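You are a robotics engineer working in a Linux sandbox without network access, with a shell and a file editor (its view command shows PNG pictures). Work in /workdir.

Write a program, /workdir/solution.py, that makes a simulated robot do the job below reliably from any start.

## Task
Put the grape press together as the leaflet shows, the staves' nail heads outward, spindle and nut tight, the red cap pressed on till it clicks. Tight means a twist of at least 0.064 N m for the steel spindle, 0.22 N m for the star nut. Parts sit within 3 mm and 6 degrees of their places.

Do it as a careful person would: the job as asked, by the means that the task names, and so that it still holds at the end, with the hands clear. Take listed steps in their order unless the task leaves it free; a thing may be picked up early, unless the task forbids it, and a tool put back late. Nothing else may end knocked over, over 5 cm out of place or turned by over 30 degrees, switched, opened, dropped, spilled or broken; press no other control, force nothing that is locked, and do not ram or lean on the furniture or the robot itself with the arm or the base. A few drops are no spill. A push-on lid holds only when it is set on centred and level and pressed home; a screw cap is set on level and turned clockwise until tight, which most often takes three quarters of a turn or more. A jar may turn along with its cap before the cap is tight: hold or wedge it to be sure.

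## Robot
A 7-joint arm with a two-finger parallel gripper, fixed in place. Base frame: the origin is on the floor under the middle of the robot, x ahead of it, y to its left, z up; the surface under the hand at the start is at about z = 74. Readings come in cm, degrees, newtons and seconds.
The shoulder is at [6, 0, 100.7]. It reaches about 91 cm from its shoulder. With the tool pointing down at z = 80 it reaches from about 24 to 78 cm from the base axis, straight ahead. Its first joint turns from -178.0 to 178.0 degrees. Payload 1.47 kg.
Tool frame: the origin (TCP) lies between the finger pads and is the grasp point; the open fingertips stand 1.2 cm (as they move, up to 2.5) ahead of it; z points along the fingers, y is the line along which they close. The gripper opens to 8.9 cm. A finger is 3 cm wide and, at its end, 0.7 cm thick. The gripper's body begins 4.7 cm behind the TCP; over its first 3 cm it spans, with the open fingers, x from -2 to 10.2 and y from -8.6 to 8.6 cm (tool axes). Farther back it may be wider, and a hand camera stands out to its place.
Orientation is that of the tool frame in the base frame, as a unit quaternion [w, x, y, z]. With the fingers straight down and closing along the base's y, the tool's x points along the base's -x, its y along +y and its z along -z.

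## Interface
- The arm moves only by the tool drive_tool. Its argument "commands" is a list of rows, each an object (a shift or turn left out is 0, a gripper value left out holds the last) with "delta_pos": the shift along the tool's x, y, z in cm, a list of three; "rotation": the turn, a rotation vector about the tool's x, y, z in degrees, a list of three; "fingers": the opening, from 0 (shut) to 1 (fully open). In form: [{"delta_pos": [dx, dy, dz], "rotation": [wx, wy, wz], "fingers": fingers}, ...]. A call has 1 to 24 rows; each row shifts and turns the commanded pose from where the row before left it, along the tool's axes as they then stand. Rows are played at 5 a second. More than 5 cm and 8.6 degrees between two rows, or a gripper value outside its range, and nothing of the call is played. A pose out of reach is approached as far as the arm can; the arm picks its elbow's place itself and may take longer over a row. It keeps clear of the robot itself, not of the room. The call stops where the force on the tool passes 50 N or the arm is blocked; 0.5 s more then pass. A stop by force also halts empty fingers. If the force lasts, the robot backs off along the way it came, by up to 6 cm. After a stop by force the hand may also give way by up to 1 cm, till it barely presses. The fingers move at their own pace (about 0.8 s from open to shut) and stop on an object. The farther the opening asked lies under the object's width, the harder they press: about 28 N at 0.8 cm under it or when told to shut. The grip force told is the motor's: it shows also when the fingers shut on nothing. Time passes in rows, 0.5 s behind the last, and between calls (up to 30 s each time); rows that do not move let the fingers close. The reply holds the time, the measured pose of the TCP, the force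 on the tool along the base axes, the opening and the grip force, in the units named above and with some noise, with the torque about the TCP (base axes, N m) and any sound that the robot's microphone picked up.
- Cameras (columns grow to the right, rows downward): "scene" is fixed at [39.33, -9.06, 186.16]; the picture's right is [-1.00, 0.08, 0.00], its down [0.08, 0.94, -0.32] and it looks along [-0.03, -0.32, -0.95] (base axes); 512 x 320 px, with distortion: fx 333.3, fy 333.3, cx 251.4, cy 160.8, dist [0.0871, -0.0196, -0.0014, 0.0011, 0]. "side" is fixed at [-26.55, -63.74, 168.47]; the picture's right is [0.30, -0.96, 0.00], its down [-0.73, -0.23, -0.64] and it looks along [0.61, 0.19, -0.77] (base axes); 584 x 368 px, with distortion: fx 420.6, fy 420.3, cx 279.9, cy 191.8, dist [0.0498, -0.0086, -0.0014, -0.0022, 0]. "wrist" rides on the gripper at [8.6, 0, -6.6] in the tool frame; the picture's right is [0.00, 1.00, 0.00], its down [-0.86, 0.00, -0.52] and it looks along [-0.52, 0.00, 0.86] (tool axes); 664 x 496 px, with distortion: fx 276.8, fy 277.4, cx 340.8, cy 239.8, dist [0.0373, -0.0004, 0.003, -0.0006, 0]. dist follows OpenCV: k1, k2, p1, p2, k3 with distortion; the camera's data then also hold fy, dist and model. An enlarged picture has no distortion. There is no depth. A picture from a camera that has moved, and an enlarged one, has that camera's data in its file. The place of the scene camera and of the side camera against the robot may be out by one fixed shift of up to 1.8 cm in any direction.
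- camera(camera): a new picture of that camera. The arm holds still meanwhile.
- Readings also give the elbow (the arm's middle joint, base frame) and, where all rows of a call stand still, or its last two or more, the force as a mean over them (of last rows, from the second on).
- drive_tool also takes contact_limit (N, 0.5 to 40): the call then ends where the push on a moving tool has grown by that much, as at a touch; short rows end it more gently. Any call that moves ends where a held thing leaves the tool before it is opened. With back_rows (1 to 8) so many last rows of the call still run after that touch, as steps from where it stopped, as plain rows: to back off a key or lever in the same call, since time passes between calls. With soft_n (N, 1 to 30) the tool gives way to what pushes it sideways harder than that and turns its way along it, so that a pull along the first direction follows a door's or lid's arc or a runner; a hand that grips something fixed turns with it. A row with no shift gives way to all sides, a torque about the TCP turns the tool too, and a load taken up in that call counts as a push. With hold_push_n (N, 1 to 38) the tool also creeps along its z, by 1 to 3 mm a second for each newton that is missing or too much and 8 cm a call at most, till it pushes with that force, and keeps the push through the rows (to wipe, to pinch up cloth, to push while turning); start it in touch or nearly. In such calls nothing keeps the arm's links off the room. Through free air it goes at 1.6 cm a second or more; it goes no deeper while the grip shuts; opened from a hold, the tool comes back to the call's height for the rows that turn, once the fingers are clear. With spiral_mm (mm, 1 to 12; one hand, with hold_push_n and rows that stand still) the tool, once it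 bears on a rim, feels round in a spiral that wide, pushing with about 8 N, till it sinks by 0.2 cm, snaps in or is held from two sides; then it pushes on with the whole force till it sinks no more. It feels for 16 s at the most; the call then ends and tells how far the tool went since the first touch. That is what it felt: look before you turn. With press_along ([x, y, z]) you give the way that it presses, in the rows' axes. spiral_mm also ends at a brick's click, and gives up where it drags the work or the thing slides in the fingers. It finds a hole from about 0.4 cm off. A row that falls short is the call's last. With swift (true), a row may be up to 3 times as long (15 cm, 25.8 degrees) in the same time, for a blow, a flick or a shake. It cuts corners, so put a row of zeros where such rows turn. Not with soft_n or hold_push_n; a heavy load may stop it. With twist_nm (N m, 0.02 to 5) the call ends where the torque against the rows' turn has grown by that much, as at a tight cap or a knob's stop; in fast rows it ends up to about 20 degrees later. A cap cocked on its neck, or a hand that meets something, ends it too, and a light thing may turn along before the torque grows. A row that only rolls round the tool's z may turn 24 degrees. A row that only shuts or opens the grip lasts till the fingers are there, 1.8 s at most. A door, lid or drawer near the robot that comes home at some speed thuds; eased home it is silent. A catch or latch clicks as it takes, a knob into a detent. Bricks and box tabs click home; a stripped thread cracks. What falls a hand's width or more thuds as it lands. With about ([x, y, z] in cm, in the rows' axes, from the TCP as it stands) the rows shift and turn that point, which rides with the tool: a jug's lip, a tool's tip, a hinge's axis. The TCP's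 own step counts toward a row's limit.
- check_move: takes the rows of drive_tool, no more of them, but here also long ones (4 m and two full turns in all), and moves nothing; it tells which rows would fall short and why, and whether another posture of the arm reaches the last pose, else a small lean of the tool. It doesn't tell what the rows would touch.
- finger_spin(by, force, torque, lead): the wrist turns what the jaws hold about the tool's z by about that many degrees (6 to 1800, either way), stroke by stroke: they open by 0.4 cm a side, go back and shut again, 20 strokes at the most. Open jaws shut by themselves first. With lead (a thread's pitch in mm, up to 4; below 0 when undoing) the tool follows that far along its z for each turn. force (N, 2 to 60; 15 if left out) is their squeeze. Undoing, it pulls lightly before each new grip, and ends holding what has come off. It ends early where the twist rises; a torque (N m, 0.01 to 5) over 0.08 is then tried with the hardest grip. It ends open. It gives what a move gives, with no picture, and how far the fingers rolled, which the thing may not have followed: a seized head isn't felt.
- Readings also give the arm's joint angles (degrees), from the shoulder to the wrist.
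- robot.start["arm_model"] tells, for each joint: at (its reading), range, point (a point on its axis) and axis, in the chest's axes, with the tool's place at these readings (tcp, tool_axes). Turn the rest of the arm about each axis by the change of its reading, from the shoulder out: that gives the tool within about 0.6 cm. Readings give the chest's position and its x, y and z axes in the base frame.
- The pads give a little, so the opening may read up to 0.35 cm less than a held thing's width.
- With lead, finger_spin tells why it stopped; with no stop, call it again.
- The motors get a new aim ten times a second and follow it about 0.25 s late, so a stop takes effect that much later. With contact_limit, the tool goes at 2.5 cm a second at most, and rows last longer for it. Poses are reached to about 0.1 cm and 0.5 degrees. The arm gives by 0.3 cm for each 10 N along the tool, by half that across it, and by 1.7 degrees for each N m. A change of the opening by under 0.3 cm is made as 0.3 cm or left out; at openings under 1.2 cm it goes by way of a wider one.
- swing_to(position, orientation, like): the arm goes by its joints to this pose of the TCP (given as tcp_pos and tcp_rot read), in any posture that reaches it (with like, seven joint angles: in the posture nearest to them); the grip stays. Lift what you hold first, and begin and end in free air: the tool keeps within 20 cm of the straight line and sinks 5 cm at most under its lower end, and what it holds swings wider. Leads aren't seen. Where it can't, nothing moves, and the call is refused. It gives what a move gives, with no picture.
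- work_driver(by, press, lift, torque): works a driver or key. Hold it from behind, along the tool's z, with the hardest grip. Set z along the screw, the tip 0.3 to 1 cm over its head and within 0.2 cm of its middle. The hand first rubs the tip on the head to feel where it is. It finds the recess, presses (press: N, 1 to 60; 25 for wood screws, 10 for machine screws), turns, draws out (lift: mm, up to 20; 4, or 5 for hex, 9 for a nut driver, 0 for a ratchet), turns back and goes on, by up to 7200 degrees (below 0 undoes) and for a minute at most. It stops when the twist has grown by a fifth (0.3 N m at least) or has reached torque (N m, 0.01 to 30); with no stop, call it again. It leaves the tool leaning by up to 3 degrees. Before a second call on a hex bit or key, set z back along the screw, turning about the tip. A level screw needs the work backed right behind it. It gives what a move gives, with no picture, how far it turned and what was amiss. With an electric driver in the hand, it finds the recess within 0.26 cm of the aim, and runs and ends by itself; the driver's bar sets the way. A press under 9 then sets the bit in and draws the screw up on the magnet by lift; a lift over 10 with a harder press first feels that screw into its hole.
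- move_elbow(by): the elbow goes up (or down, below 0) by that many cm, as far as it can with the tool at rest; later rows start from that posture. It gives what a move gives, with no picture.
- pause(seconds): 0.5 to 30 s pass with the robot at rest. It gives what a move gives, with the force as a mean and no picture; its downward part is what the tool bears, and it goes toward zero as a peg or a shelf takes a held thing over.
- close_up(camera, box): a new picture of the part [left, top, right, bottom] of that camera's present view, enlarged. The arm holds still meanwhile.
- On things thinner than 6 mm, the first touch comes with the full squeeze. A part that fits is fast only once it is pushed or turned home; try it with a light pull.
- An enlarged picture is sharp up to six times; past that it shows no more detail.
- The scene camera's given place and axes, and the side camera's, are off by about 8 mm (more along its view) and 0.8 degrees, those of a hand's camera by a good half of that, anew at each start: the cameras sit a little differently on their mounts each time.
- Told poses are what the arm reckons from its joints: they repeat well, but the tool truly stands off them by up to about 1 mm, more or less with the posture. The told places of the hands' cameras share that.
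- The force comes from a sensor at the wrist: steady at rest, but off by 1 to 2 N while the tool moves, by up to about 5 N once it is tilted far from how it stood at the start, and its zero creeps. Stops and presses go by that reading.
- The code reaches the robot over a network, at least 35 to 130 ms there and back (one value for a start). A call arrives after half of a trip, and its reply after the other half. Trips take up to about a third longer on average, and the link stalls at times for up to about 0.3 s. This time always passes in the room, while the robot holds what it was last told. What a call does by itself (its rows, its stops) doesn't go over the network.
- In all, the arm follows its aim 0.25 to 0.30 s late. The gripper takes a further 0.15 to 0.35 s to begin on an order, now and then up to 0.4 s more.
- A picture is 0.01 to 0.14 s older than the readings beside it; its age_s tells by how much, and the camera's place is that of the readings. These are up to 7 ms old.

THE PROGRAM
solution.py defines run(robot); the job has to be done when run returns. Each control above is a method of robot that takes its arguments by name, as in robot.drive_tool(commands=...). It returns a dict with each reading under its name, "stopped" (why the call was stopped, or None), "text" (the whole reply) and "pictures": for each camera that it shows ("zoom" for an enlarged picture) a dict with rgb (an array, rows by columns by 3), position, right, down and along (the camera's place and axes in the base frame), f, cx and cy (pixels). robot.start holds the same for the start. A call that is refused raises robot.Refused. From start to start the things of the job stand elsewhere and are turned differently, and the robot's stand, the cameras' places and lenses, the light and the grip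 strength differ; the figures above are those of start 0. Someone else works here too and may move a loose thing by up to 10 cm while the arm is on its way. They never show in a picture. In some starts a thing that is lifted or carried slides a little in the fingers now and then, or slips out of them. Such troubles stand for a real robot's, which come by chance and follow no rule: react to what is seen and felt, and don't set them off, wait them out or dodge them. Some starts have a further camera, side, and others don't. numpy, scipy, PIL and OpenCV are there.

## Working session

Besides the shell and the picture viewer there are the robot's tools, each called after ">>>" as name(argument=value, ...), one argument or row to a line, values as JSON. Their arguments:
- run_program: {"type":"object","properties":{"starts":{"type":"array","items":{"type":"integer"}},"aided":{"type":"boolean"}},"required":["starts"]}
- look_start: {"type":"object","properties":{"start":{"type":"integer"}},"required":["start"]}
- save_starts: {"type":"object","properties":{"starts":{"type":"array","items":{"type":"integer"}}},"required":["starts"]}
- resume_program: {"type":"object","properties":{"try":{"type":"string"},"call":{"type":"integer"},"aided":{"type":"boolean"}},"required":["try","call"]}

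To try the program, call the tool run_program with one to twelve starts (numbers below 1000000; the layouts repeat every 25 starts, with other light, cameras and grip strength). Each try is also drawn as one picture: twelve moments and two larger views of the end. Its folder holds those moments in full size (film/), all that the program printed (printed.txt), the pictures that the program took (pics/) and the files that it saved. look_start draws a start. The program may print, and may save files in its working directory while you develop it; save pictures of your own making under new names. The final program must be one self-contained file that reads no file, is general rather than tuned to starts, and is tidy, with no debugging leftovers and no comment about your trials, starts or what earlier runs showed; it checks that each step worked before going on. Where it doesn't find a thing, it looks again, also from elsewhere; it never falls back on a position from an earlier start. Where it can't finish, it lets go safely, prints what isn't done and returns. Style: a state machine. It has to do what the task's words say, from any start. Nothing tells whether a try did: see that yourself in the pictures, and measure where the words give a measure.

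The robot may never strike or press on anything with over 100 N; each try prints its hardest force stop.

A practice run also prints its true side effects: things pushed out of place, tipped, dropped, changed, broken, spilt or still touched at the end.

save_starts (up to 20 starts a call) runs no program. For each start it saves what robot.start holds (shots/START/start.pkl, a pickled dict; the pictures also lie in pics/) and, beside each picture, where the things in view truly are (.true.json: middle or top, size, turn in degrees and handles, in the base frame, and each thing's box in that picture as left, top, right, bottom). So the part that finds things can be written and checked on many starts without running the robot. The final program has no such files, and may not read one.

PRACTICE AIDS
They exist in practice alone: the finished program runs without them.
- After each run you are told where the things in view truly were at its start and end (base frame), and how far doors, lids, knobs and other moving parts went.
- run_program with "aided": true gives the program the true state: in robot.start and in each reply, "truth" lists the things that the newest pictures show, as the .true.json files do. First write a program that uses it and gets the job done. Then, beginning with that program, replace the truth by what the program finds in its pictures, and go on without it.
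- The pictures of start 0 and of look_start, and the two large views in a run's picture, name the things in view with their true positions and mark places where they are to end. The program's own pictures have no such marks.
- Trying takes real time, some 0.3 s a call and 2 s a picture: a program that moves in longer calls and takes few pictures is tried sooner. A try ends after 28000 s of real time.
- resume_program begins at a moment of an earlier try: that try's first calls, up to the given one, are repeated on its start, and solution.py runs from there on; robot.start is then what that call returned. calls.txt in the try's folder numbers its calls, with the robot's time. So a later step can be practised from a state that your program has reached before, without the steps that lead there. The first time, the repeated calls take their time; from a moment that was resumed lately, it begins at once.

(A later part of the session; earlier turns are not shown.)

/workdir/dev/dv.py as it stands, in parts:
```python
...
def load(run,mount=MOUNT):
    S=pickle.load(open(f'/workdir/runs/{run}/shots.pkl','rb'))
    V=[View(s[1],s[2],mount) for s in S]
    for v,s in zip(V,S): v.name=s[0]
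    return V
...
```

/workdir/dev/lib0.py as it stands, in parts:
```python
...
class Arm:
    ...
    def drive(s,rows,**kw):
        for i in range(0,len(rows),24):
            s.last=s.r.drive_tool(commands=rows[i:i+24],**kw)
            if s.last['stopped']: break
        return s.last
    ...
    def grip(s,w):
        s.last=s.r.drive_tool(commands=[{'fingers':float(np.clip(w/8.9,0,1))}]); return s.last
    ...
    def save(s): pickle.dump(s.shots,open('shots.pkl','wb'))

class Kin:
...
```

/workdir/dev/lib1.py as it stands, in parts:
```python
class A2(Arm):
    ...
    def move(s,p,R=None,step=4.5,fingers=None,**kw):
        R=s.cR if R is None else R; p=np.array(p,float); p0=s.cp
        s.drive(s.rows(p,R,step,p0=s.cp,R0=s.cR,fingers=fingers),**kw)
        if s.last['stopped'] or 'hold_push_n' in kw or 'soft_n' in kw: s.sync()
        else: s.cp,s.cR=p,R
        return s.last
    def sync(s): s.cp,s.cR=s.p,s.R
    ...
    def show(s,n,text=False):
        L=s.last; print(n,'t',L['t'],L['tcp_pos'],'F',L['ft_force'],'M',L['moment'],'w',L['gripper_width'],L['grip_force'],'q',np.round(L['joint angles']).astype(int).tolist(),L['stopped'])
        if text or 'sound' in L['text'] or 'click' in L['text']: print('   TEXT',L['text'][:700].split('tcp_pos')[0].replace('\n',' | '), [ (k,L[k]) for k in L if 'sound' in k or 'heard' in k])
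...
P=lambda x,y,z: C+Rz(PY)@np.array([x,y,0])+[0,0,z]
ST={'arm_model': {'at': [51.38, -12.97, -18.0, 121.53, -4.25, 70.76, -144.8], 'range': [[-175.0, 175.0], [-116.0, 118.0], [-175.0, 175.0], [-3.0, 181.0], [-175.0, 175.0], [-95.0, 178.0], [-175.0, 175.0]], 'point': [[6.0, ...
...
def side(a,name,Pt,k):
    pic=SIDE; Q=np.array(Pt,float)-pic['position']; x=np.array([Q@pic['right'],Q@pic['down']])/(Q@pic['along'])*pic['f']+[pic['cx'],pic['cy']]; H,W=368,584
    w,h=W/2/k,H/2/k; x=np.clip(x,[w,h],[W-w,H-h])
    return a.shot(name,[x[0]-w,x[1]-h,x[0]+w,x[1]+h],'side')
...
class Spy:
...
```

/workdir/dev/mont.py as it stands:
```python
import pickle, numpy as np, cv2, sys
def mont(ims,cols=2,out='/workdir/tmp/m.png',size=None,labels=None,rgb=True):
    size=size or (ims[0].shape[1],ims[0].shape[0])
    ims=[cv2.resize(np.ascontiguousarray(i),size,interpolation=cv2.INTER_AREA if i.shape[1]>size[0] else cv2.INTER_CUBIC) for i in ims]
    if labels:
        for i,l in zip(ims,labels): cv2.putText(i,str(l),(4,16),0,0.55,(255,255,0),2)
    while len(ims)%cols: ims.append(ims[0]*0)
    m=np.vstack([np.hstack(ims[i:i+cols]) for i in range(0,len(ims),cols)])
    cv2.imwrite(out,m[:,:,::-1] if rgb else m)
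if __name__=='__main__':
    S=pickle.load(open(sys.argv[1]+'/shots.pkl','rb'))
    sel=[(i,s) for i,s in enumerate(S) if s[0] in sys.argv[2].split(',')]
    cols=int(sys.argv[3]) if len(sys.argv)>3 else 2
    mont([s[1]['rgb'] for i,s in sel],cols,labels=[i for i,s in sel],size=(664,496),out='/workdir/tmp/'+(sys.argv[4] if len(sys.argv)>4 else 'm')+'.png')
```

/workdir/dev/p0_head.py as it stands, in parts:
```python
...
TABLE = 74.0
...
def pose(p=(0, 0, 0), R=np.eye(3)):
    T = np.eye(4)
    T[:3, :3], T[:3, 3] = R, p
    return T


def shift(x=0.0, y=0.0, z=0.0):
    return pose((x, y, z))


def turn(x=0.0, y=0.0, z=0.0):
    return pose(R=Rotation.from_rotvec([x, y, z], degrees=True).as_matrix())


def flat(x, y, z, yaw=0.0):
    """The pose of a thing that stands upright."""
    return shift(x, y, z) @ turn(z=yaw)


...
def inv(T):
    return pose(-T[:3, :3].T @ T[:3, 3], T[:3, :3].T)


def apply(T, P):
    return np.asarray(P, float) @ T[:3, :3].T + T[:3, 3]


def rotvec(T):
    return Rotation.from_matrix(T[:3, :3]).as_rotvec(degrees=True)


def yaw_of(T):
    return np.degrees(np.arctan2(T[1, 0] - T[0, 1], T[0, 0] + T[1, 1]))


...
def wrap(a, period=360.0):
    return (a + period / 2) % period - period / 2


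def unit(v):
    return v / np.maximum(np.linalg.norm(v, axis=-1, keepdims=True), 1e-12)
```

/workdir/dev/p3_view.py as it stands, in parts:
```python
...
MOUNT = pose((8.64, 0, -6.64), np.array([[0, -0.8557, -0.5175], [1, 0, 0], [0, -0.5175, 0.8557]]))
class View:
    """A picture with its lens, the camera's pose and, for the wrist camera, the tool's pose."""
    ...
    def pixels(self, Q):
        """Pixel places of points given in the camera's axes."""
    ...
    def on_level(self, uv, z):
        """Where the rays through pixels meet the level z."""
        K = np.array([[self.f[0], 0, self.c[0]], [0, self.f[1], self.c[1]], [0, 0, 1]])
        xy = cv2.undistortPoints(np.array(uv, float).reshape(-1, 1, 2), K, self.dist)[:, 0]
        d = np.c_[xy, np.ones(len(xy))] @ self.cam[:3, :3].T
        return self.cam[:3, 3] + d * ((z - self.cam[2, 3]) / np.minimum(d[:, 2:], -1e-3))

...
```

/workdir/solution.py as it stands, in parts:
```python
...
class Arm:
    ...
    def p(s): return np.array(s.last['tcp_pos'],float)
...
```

View /workdir/tmp/m.png

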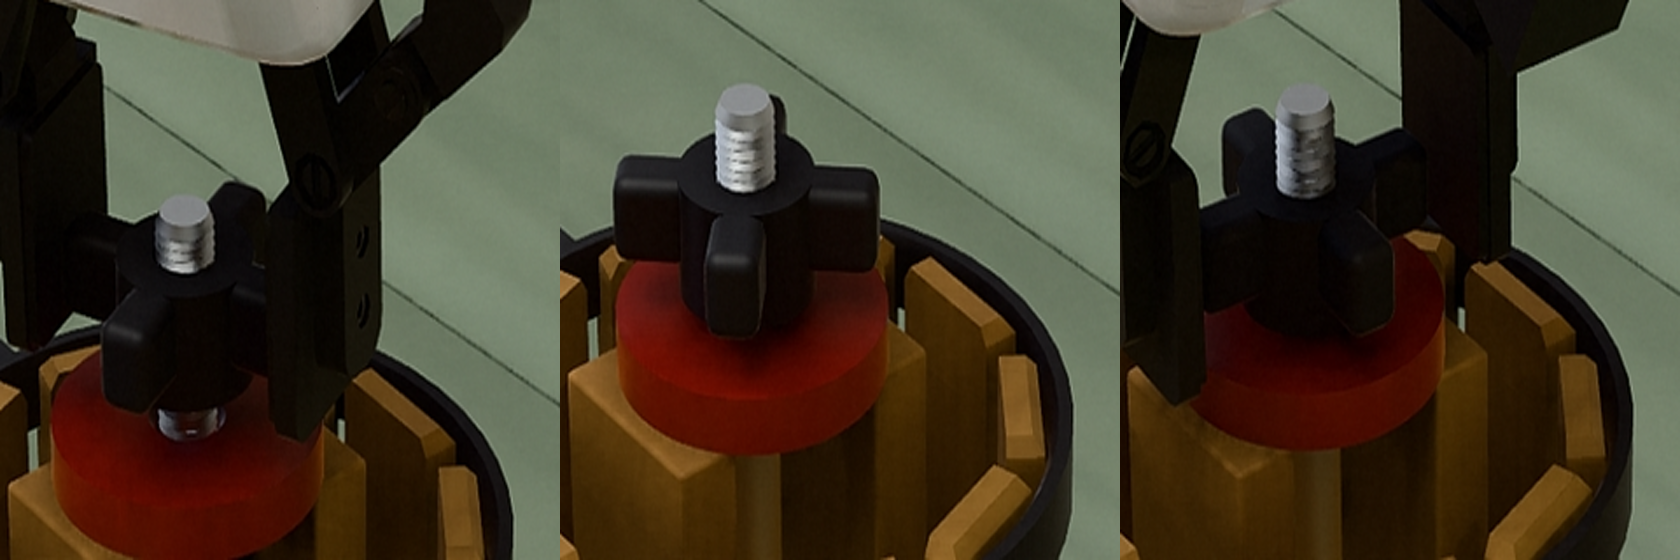

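```bash
cd /workdir/dev; cat > e7.py <<'E'
def run(robot):
    robot=Spy(robot); a=A2(robot); k=Kin(ST); t0=time.time()
    a.grip(6.5); a.move([57.9,11.38,96]); a.drive([{}]); a.sync(); a.move([57.9,11.38,95.25]); a.drive([{'rotation':[0,0,-22.5]}]*12)
    for i in range(10):
        a.grip(0); n=12 if i<5 else 24
        a.drive([{'rotation':[0,0,270/n],'delta_pos':[0,0,.131/n]}]*n,twist_nm=.12); a.show('stroke%d'%i)
        if a.last['stopped']: break
        a.grip(6.4); a.drive([{'rotation':[0,0,-22.5]}]*12)
    a.grip(6.4); a.drive([{'rotation':[0,0,-22.5]}]*4+[{}]*3); print('zero',a.last['moment'],time.time()-t0); a.grip(0); out=[]
    for i in range(40):
        a.drive([{'rotation':[0,0,1.5]}]*2+[{}]*2); out.append((round(a.last['joint angles'][6]),a.last['moment'][2],a.last['ft_force'][2],a.last['tcp_pos'][2]))
        if a.last['moment'][2]>.8 or time.time()-t0>400: break
    print(out); a.sync(); a.grip(6.5); side(a,'s',P(0,0,94),6); a.save(); print(time.time()-t0)
E
cat lib0.py lib1.py e7.py > ../solution.py
```

```text
(no output)
```

>>> resume_program(
  try="runs/014_start4",
  call=340,
  aided=true,
)

```text
start 4: the program ran to its end; ended at 890 s after 68 calls; force stops 0; side effects: none; picture: runs/019_start4/film.png
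truly, at the start (base frame, cm): press pan middle [57.5, 6.4, 78.3], turned -94.0 degrees; oak stave middle [47.0, 41.0, 79.2], turned -80.0 degrees; oak stave middle [51.9, 41.9, 79.2], turned -80.0 degrees; oak stave middle [56.8, 42.8, 79.2], turned -80.0 degrees; oak stave middle [61.7, 43.7, 79.2], turned -80.0 degrees; oak stave middle [66.7, 44.6, 79.2], turned -80.0 degrees; oak stave middle [47.9, 36.1, 79.2], turned -80.0 degrees; oak stave middle [52.8, 37.0, 79.2], turned -80.0 degrees; oak stave middle [57.7, 37.9, 79.2], turned -80.0 degrees; oak stave middle [62.6, 38.8, 79.2], turned -80.0 degrees; oak stave middle [67.6, 39.7, 79.2], turned -80.0 degrees; drain grid middle [67.6, -23.6, 75.7], turned -87.0 degrees; iron hoop middle [38.2, 17.5, 74.7], turned -86.0 degrees; pressing board middle [54.7, -19.2, 78.0], turned -157.0 degrees; pressing board middle [56.0, -32.8, 78.0], turned -123.0 degrees; thrust plate middle [39.7, -1.6, 74.5], turned -75.0 degrees
truly, at the end (base frame, cm): press pan middle [57.5, 6.4, 78.3], turned -94.0 degrees; oak stave middle [62.3, 7.6, 85.4], turned 50.0 degrees; oak stave middle [62.8, 14.4, 85.4], turned 122.0 degrees; oak stave middle [56.4, 16.9, 85.4], turned -166.0 degrees; oak stave middle [52.0, 11.7, 85.4], turned -93.0 degrees; oak stave middle [55.7, 5.9, 85.4], turned -22.0 degrees; oak stave middle [59.3, 5.7, 85.4], turned 14.0 degrees; oak stave middle [63.6, 11.0, 85.4], turned 85.0 degrees; oak stave middle [60.0, 16.6, 85.4], turned 158.0 degrees; oak stave middle [53.3, 15.0, 85.4], turned -130.0 degrees; oak stave middle [52.9, 8.2, 85.4], turned -58.0 degrees; drain grid middle [57.9, 11.3, 82.7], turned -82.0 degrees; iron hoop middle [57.9, 11.4, 88.9], turned -94.0 degrees; pressing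 board middle [60.6, 11.1, 86.6], turned -94.0 degrees; pressing board middle [55.1, 11.6, 86.6], turned 86.0 degrees; thrust plate middle [57.8, 11.3, 91.1], turned -76.0 degrees
stroke0 t 769.2 [57.84, 11.35, 95.13] F [-2.5, -3.1, 1.0] M [0.03, 0.24, 0.01] w 5.4 27.5 q [23, 12, -11, 105, 2, 62, 171] None
stroke1 t 779.6 [57.83, 11.37, 95.07] F [-2.5, -2.2, 0.8] M [0.04, 0.22, 0.02] w 5.4 27.4 q [22, 12, -10, 105, 2, 63, 171] None
stroke2 t 790.0 [57.89, 11.36, 94.93] F [-3.0, -1.1, 1.6] M [0.01, 0.09, 0.02] w 5.4 27.9 q [22, 12, -10, 105, 2, 62, 170] None
stroke3 t 799.6 [57.85, 11.36, 94.83] F [-2.0, -2.3, 1.0] M [0.07, 0.2, 0.02] w 5.4 27.3 q [21, 12, -10, 105, 2, 62, 171] None
stroke4 t 809.4 [57.83, 11.35, 94.69] F [-2.1, -2.5, 1.6] M [0.03, 0.27, 0.02] w 5.4 27.6 q [21, 12, -9, 105, 2, 62, 171] None
stroke5 t 822.7 [57.86, 11.36, 94.53] F [-2.3, -0.6, 3.6] M [0.02, 0.26, 0.03] w 5.4 27.4 q [21, 12, -10, 105, 2, 62, 171] None
stroke6 t 835.0 [57.88, 11.35, 94.33] F [0.7, 0.0, 1.0] M [0.04, -0.03, -0.15] w 5.4 27.8 q [17, 12, -4, 106, 1, 62, 114] stopped in row 20: the torque grew by the amount asked; the commanded pose is now the measured one
zero [0.02, -0.01, -0.01] 209.35597109794617
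[(28, 0.17, 0.0, 94.33), (30, 0.12, 0.0, 94.33), (33, 0.16, 0.0, 94.33), (36, 0.18, 0.0, 94.33), (39, 0.24, 0.0, 94.33), (42, 0.03, 1.1, 94.33), (45, 0.07, 1.2, 94.33), (48, 0.04, 0.1, 94.33), (51, 0.32, 0.0, 94.33), (54, 0.35, 0.5, 94.32), (57, 0.03, 0.9, 94.32), (60, 0.12, 0.2, 94.32), (62, 0.18, 0.6, 94.31), (65, 0.45, 0.2, 94.31), (68, 0.33, 1.2, 94.31), (71, 0.33, 1.4, 94.31), (74, 0.51, 1.1, 94.3), (77, 0.6, 0.0, 94.3), (80, 0.51, 1.1, 94.29), (83, 0.59, 0.2, 94.29), (86, 0.63, -0.2, 94.28), (89, 0.54, 0.1, 94.28), (92, 0.4, -0.1, 94.29), (95, 0.36, 0.6, 94.27), (98, 0.28, 0.8, 94.26), (101, 0.11, 0.5, 94.28), (104, 0.15, 0.0, 94.29), (107, 0.0, -0.1, 94.28), (111, -0.06, 0.0, 94.29), (114, -0.18, 0.0, 94.3), (116, -0.19, 0.9, 94.32), (120, -0.35, 1.0, 94.34)]
410.8895299434662
```

```bash
cd /workdir/dev; cat > p5_arm.py <<'E'


# ---------------------------------------------------------------- the arm

DOWN = turn(y=180)
FULL_OPENING = 8.9


class Trouble(Exception):
    """A step did not go as planned."""


class Dropped(Trouble):
    """The thing in the hand has left it."""


class Chain:
    """The arm's joints: where they put the tool, and which angles reach a pose."""

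    def __init__(self, start):
        model = start["arm_model"]
        chest = pose(start["chest position"], np.array(start["chest axes"]).T)
        self.zero, self.range = np.array(model["at"]), np.array(model["range"])
        self.points = apply(chest, model["point"])
        self.axes = unit(np.array(model["axis"]) @ chest[:3, :3].T)
        self.tool = chest @ pose(model["tcp"], Rotation.from_matrix(np.array(model["tool_axes"]).T).as_matrix())
        self.shoulder = self.points[0]

    def forward(self, Q):
        """Tool poses, joint places and joint axes for rows of joint angles."""
        T, step = np.tile(np.eye(4), (2, len(Q), 1, 1))
        places, axes = [], []
        for point, axis, angle in zip(self.points, self.axes, np.radians(Q - self.zero).T):
            places.append(T[:, :3, :3] @ point + T[:, :3, 3])
            axes.append(T[:, :3, :3] @ axis)
            step[:, :3, :3] = Rotation.from_rotvec(angle[:, None] * axis).as_matrix()
            step[:, :3, 3] = point - step[:, :3, :3] @ point
            T = T @ step
        return T @ self.tool, np.stack(places, 1), np.stack(axes, 1)

    def polar(self, T):
        """Bearing, distance, height, outward lean, sideways lean and roll of a tool pose."""
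        d = T[:2, 3] - self.shoulder[:2]
        bearing = np.degrees(np.arctan2(d[1], d[0]))
        U = turn(z=-bearing) @ T
        axis = np.cross((0, 0, -1), U[:3, 2])
        lean = unit(axis) * np.degrees(np.arccos(np.clip(-U[2, 2], -1, 1)))
        roll = wrap(yaw_of(inv(turn(*lean) @ DOWN) @ U) + 180)
        return np.array([bearing, np.linalg.norm(d), T[2, 3], -lean[1], lean[0], roll])

    def from_polar(self, bearing, distance, height, outward=0.0, sideways=0.0, roll=0.0):
        return (flat(*self.shoulder[:2], height, bearing) @ shift(distance)
                @ turn(sideways, -outward) @ DOWN @ turn(z=roll - 180))

    def distance(self, T):
        return np.linalg.norm(T[..., :2, 3] - self.shoulder[:2], axis=-1)

    def solve(self, goals):
        """Joint angles for tool poses, elbow up, and whether each is reached with room to spare."""
        goals = np.array(goals)
        Q = np.array([(p[0], p[1] - 40, 0, 200 - 1.8 * p[1], 0, 60 - p[3], p[5]) for p in map(self.polar, goals)])
        Q[:, 3] = np.maximum(Q[:, 3], 65)
        for _ in range(40):
            T, places, axes = self.forward(Q)
            turned = Rotation.from_matrix(goals[:, :3, :3] @ T[:, :3, :3].transpose(0, 2, 1)).as_rotvec()
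            error = np.c_[(goals[:, :3, 3] - T[:, :3, 3]) / 30, turned][..., None]
            Jt = np.concatenate([np.cross(axes, T[:, None, :3, 3] - places) / 30, axes], 2)
            J = Jt.transpose(0, 2, 1)
            Ji = Jt @ np.linalg.inv(J @ Jt + 2e-4 * np.eye(6))
            ease = -np.radians(Q * (0, 0, 0.3, 0, 0.1, 0, 0))[..., None]
            step = (Ji @ (error - J @ ease) + ease)[..., 0]
            Q += np.degrees(step) * np.minimum(1, 0.35 / np.maximum(np.abs(step).max(1, keepdims=True), 1e-9))
            Q[:, 3] = np.maximum(Q[:, 3], 27)
        within = ((Q > self.range[:, 0] + 8) & (Q < self.range[:, 1] - 8)).all(1)
        return Q, within & (np.linalg.norm(error[..., 0], axis=1) < 0.004)


class Arm:
    """The robot's controls, with the commanded pose (aim) and the last readings."""

    def __init__(self, robot):
        self.robot, self.chain, self.mount = robot, Chain(robot.start), MOUNT
        self.heard, self.loaded = [], False
        self.read(robot.start)
        self.aim = self.tool

    def read(self, reply):
        self.reply = reply
        self.tool = pose(reply["tcp_pos"], Rotation.from_quat(np.roll(reply["tcp_rot"], -1)).as_matrix())
        self.force = np.array(reply.get("mean force", reply["ft_force"]), float)
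        self.width, self.joints = reply["gripper_width"], np.array(reply["joint angles"])
        if reply.get("heard"):
            self.heard.append(str(reply["heard"]))
        stopped = reply.get("stopped")
        if self.loaded and stopped and "left the tool" in stopped:
            self.loaded, self.aim = False, self.tool
            raise Dropped("it slipped out of the fingers")
        return stopped

    def follow(self, poses, **options):
        """Plays one row for each pose. Returns why the robot stopped early, or None."""
        for first in range(0, len(poses), 24):
            part = [self.aim] + list(poses[first:first + 24])
            steps = [inv(a) @ b for a, b in zip(part, part[1:])]
            rows = [{"delta_pos": s[:3, 3].tolist(), "rotation": rotvec(s).tolist()} for s in steps]
            stopped = self.read(self.robot.drive_tool(commands=rows, **options))
            self.aim = self.tool if stopped or "hold_push_n" in options else part[-1]
            if stopped:
                return stopped
        return None

    def line(self, *goals, step=4.5, angle=8.0, **options):
        """Straight moves through the goals, in rows of at most `step` cm and `angle` degrees."""
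        poses = [self.aim]
        for goal in goals:
            start = poses[-1]
            way, spin = goal[:3, 3] - start[:3, 3], rotvec(inv(start) @ goal)
            n = int(np.ceil(max(np.linalg.norm(way) / step, np.linalg.norm(spin) / angle, 1e-6)))
            poses += [shift(*(way * k / n)) @ start @ turn(*(spin * k / n)) for k in range(1, n + 1)]
        return self.follow(poses[1:], **options)

    def roll(self, by, angle=22.5, sink=0.0, **options):
        n = int(np.ceil(abs(by) / angle))
        return self.follow([self.aim @ flat(0, 0, sink * k / n, by * k / n) for k in range(1, n + 1)], **options)

    def rest(self, rows=2, **options):
        return self.follow([self.aim] * rows, **options)

    def fingers(self, width):
        self.read(self.robot.drive_tool(commands=[{"fingers": float(np.clip(width / FULL_OPENING, 0, 1))}]))

    def swing(self, goal, like):
        orientation = np.roll(Rotation.from_matrix(goal[:3, :3]).as_quat(), 1)
        try:
            stopped = self.read(self.robot.swing_to(
                position=goal[:3, 3].tolist(), orientation=orientation.tolist(), like=like.tolist()))
        except self.robot.Refused as refusal:
            return str(refusal)
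        self.aim = self.tool if stopped else goal
        return stopped

    def picture(self, points=None):
        """A wrist picture, enlarged to frame the points if there are any."""
        if points is not None:
            lens = View(self.robot.start["pictures"]["wrist"])
            size = np.array([lens.w, lens.h], float)
            uv = np.clip(lens.pixels(apply(inv(self.tool @ self.mount), points)), 0, size)
            half = size / 2 * np.clip(((uv.max(0) - uv.min(0) + 24) / size).max(), 0.2, 1)
            if half[0] < 0.4 * size[0]:
                middle = np.clip((uv.max(0) + uv.min(0)) / 2, half, size - half)
                reply = self.robot.close_up(camera="wrist", box=[int(v) for v in np.r_[middle - half, middle + half]])
                return View(reply["pictures"]["zoom"], self.tool[:3, 3], self.mount, self.width)
        return View(self.robot.camera(camera="wrist")["pictures"]["wrist"], self.tool[:3, 3], self.mount, self.width)
E
cat > t3.py <<'E'
from dv import *
import time
st=pickle.load(open('../shots/4/start.pkl','rb')); c=Chain(st)
T=pose(st['tcp_pos'],Rotation.from_quat(np.roll(st['tcp_rot'],-1)).as_matrix()); print(c.polar(T),st['joint angles'], np.abs(c.from_polar(*c.polar(T))-T).max())
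G=[c.from_polar(20,d,z,o,s,r) for d,z,o,s,r in [(50,90,0,0,0),(50,90,0,0,120),(70,90,0,0,-120),(30,77,0,0,10),(80,77,35,0,0),(84,77,60,0,0),(80,77,40,40,30),(58,109,31,0,0),(60,90,-20,0,0),(60,90,0,25,90)]]
t=time.time(); Q,ok=c.solve(G); print(time.time()-t); print(np.c_[Q.round(),ok])
for z in (77,85,92,96,100,105,110):
    print(z,[(o,max([d for d,k in zip(np.arange(55,90,.5),c.solve([c.from_polar(0,d,z,o) for d in np.arange(55,90,.5)])[1]) if k],default=0)) for o in (0,10,20,30,45,60,70)])
E
python3 t3.py | sed 's/np.float64//g'
cat > e8.py <<'E'

def run(robot):
    import pickle,time
    t0=time.time(); arm=Arm(robot); c=arm.chain; shots=[]
    def shot(n):
        shots.append((n,robot.camera(camera='wrist')['pictures']['wrist'],arm.tool[:3,3],arm.tool[:3,:3],arm.joints))
    def go(p):
        a=c.polar(arm.aim); a[5]=arm.joints[6]+wrap(a[5]-arm.joints[6]); p=np.array(p,float)
        s=arm.line(*[c.from_polar(*(a+(p-a)*t)) for t in np.linspace(0,1,int(np.abs(p-a).max()/6.5)+2)[1:]])
        print(s,arm.joints.round(),c.solve([arm.aim])[0].round(),arm.reply['t'])
    sc=View(robot.start['pictures']['scene']); m=sc.on_level([sc.c],TABLE)[0]; az=c.polar(shift(*m)@DOWN)[0]
    pan=[t for t in robot.start['truth'] if 'pan' in t['name']][0]; P=flat(*pan['centre'][:2],74,pan['yaw'])@shift(-4.9); pa=c.polar(P@DOWN); print(az,pa[:2])
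    arm.line(shift(z=8)@arm.aim)
    for d in (0,-28,28):
        go((az+d,55,112,31,0,0)); shot('over')
    r=min(pa[1],60)
    go((pa[0],r-3,100,0,0,-100)); shot('cal'); go((pa[0],r-5,92,12,0,0)); shot('cal'); go((pa[0],r-3,100,0,0,100)); shot('cal')
    pickle.dump(shots,open('shots.pkl','wb')); print(time.time()-t0)
E
cat p0_head.py p1_mesh.py p3_view.py p5_arm.py e8.py > ../solution.py
```

```text
[  31.545   41.444  101.77     0.098   -0.06  -148.455] [51.4, -13.0, -18.0, 121.5, -4.3, 70.8, -144.8] 4.998215383245075e-14
0.014124870300292969
[[  20.   10.    0.  116.    0.   54.    0.    1.]
 [  20.   10.    0.  116.    0.   54.  120.    1.]
 [  20.   57.    0.   42.    0.   81. -120.    1.]
 [  20.   -6.   -0.  164.    0.   22.   10.    1.]
 [  20.   63.   -0.   67.   -0.   15.    0.    1.]
 [  20.   77.   -0.   60.    0.  -17.    0.    1.]
 [   2.   71.   21.   57.   55.   34.  -28.    1.]
 [  20.   -3.    0.  112.   -0.   40.    0.    1.]
 [  20.   52.    0.   50.    0.   99.    0.    1.]
 [   8.   31.    4.   87.   24.   67.   71.    1.]]
77 [(0, (72.0)), (10, (76.5)), (20, (80.0)), (30, (83.0)), (45, (86.5)), (60, (87.0)), (70, (86.5))]
85 [(0, (71.5)), (10, (76.0)), (20, (80.0)), (30, (83.5)), (45, (87.5)), (60, (89.0)), (70, (89.0))]
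92 [(0, (70.0)), (10, (75.0)), (20, (79.0)), (30, (83.0)), (45, (87.5)), (60, (89.5)), (70, (89.5))]
96 [(0, (69.0)), (10, (73.5)), (20, (78.0)), (30, (82.0)), (45, (87.0)), (60, (89.5)), (70, (89.5))]
100 [(0, (67.5)), (10, (72.5)), (20, (77.0)), (30, (81.5)), (45, (86.5)), (60, (89.5)), (70, (89.5))]
105 [(0, (65.5)), (10, (70.5)), (20, (75.0)), (30, (79.5)), (45, (85.5)), (60, (89.0)), (70, (89.5))]
110 [(0, (62.5)), (10, (67.5)), (20, (73.0)), (30, (77.5)), (45, (84.0)), (60, (88.0)), (70, (89.5))]
```

```bash
cd /workdir; ls; ls dev; wc -l dev/*.py; cat dev/p0_head.py dev/p1_mesh.py
```

```text
dev
pics
runs
shots
solution.py
start0
tmp
dv.py
e1.py
e2.py
e3.py
e4.py
e5.py
e6.py
e7.py
e8.py
lib0.py
lib1.py
look.sh
m1.py
m2.py
m3.py
m4.py
m5.py
m6.py
m7.py
m8.py
m9.py
mont.py
p0_head.py
p1_mesh.py
p3_view.py
p5_arm.py
t1.py
t2.py
t3.py
   70 dev/dv.py
   23 dev/e1.py
   35 dev/e2.py
   34 dev/e3.py
   19 dev/e4.py
   37 dev/e5.py
   25 dev/e6.py
   13 dev/e7.py
   18 dev/e8.py
  109 dev/lib0.py
   50 dev/lib1.py
   17 dev/m1.py
   50 dev/m2.py
   12 dev/m3.py
   54 dev/m4.py
   13 dev/m5.py
   39 dev/m6.py
   22 dev/m7.py
   13 dev/m8.py
   12 dev/m9.py
   14 dev/mont.py
   66 dev/p0_head.py
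   90 dev/p1_mesh.py
  134 dev/p3_view.py
  153 dev/p5_arm.py
   16 dev/t1.py
    5 dev/t2.py
    8 dev/t3.py
 1151 total
"""Assembles the grape press, step by step as its leaflet shows.

Lengths are in cm, angles in degrees, poses are 4x4 matrices in the base frame.
"""
import cv2
import numpy as np
from scipy import ndimage
from scipy.spatial.transform import Rotation

TABLE = 74.0


# ---------------------------------------------------------------- poses

def pose(p=(0, 0, 0), R=np.eye(3)):
    T = np.eye(4)
    T[:3, :3], T[:3, 3] = R, p
    return T


def shift(x=0.0, y=0.0, z=0.0):
    return pose((x, y, z))


def turn(x=0.0, y=0.0, z=0.0):
    return pose(R=Rotation.from_rotvec([x, y, z], degrees=True).as_matrix())


def flat(x, y, z, yaw=0.0):
    """The pose of a thing that stands upright."""
    return shift(x, y, z) @ turn(z=yaw)


def nudge(d):
    """A small motion from three shifts and a rotation vector."""
    return pose(d[:3], Rotation.from_rotvec(d[3:6], degrees=True).as_matrix())


def inv(T):
    return pose(-T[:3, :3].T @ T[:3, 3], T[:3, :3].T)


def apply(T, P):
    return np.asarray(P, float) @ T[:3, :3].T + T[:3, 3]


def rotvec(T):
    return Rotation.from_matrix(T[:3, :3]).as_rotvec(degrees=True)


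def yaw_of(T):
    return np.degrees(np.arctan2(T[1, 0] - T[0, 1], T[0, 0] + T[1, 1]))


def tilt_of(T):
    return np.degrees(np.arccos(np.clip(T[2, 2], -1, 1)))


def wrap(a, period=360.0):
    return (a + period / 2) % period - period / 2


def unit(v):
    return v / np.maximum(np.linalg.norm(v, axis=-1, keepdims=True), 1e-12)


# ---------------------------------------------------------------- meshes

def loft(rings, capped=True):
    """A solid through rings of points, each anticlockwise seen from the next ring's side."""
    V = np.concatenate(rings).astype(float)
    n, F = len(rings[0]), []
    for k in range(len(rings) - (1 if capped else 0)):
        a, b = k * n, (k + 1) % len(rings) * n
        for i in range(n):
            j = (i + 1) % n
            F += [(a + i, a + j, b + j), (a + i, b + j, b + i)]
    if capped:
        m, last = len(V), len(V) - n
        V = np.vstack([V, V[:n].mean(0), V[last:].mean(0)])
        F += [(m, (i + 1) % n, i) for i in range(n)]
        F += [(m + 1, last + i, last + (i + 1) % n) for i in range(n)]
    return V, np.array(F)


def level(xy, z):
    return np.c_[np.asarray(xy, float), np.full(len(xy), z)]


def circle(r, n, phase=0.0):
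    a = np.radians(phase) + np.arange(n) * 2 * np.pi / n
    return r * np.c_[np.cos(a), np.sin(a)]


def rect(x0, x1, y0, y1):
    return np.array([(x0, y0), (x1, y0), (x1, y1), (x0, y1)], float)


def prism(xy, z0, z1):
    return loft([level(xy, z0), level(xy, z1)])


def box(x0, x1, y0, y1, z0, z1):
    return prism(rect(x0, x1, y0, y1), z0, z1)


def lathe(profile, n=36, phase=0.0, hollow=False):
    """A turned solid from (radius, height) pairs: up the outside and, if hollow, down the inside."""
    return loft([level(circle(r, n, phase), z) for r, z in profile], capped=not hollow)


def moved(solid, T):
    return apply(T, solid[0]), solid[1]


class Mesh:
    """Triangles with their edges. The solids in `blank` hide other edges but show none."""

    def __init__(self, solids, blank=()):
        V, F, sharp_faces = [], [], sum(len(f) for _, f in solids)
        for v, f in list(solids) + list(blank):
            F.append(f + sum(len(w) for w in V))
            V.append(v)
        self.V, self.F = np.vstack(V), np.vstack(F)
        A, B, C = self.V[self.F.T]
        self.N = unit(np.cross(B - A, C - A))
        sides = {}
        for k, f in enumerate(self.F[:sharp_faces].tolist()):
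            for i in range(3):
                sides.setdefault((min(f[i], f[i - 1]), max(f[i], f[i - 1])), []).append(k)
        self.E = np.array(list(sides), int).reshape(-1, 2)
        self.EF = np.array(list(sides.values()), int).reshape(-1, 2)
        self.crease = (self.N[self.EF[:, 0]] * self.N[self.EF[:, 1]]).sum(1) < 0.85

    def edges(self, eye):
        """The edges that show from a point, and which of them are outlines."""
        front = ((eye - self.V[self.F[:, 0]]) * self.N).sum(1) > 0
        a, b = front[self.EF.T]
        keep = (a != b) | (a & b & self.crease)
        return self.E[keep], (a != b)[keep]

    def hides(self, eye, P, margin=0.06):
        """Which of the points the mesh hides from the eye."""
        A, B, C = self.V[self.F.T] - eye
        front = (A * self.N).sum(1) < 0
        A, B, C, N = A[front], B[front], C[front], self.N[front]
        reach = np.linalg.norm(P - eye, axis=1)
        D = (P - eye) / reach[:, None]
        hit = (D @ np.cross(A, B).T <= 0) & (D @ np.cross(B, C).T <= 0) & (D @ np.cross(C, A).T <= 0)
        i, k = np.nonzero(hit)
        depth = (A[k] * N[k]).sum(1) / np.minimum((D[i] * N[k]).sum(1), -1e-9)
        hidden = np.zeros(len(P), bool)
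        hidden[i[depth < reach[i] - margin]] = True
        return hidden
```

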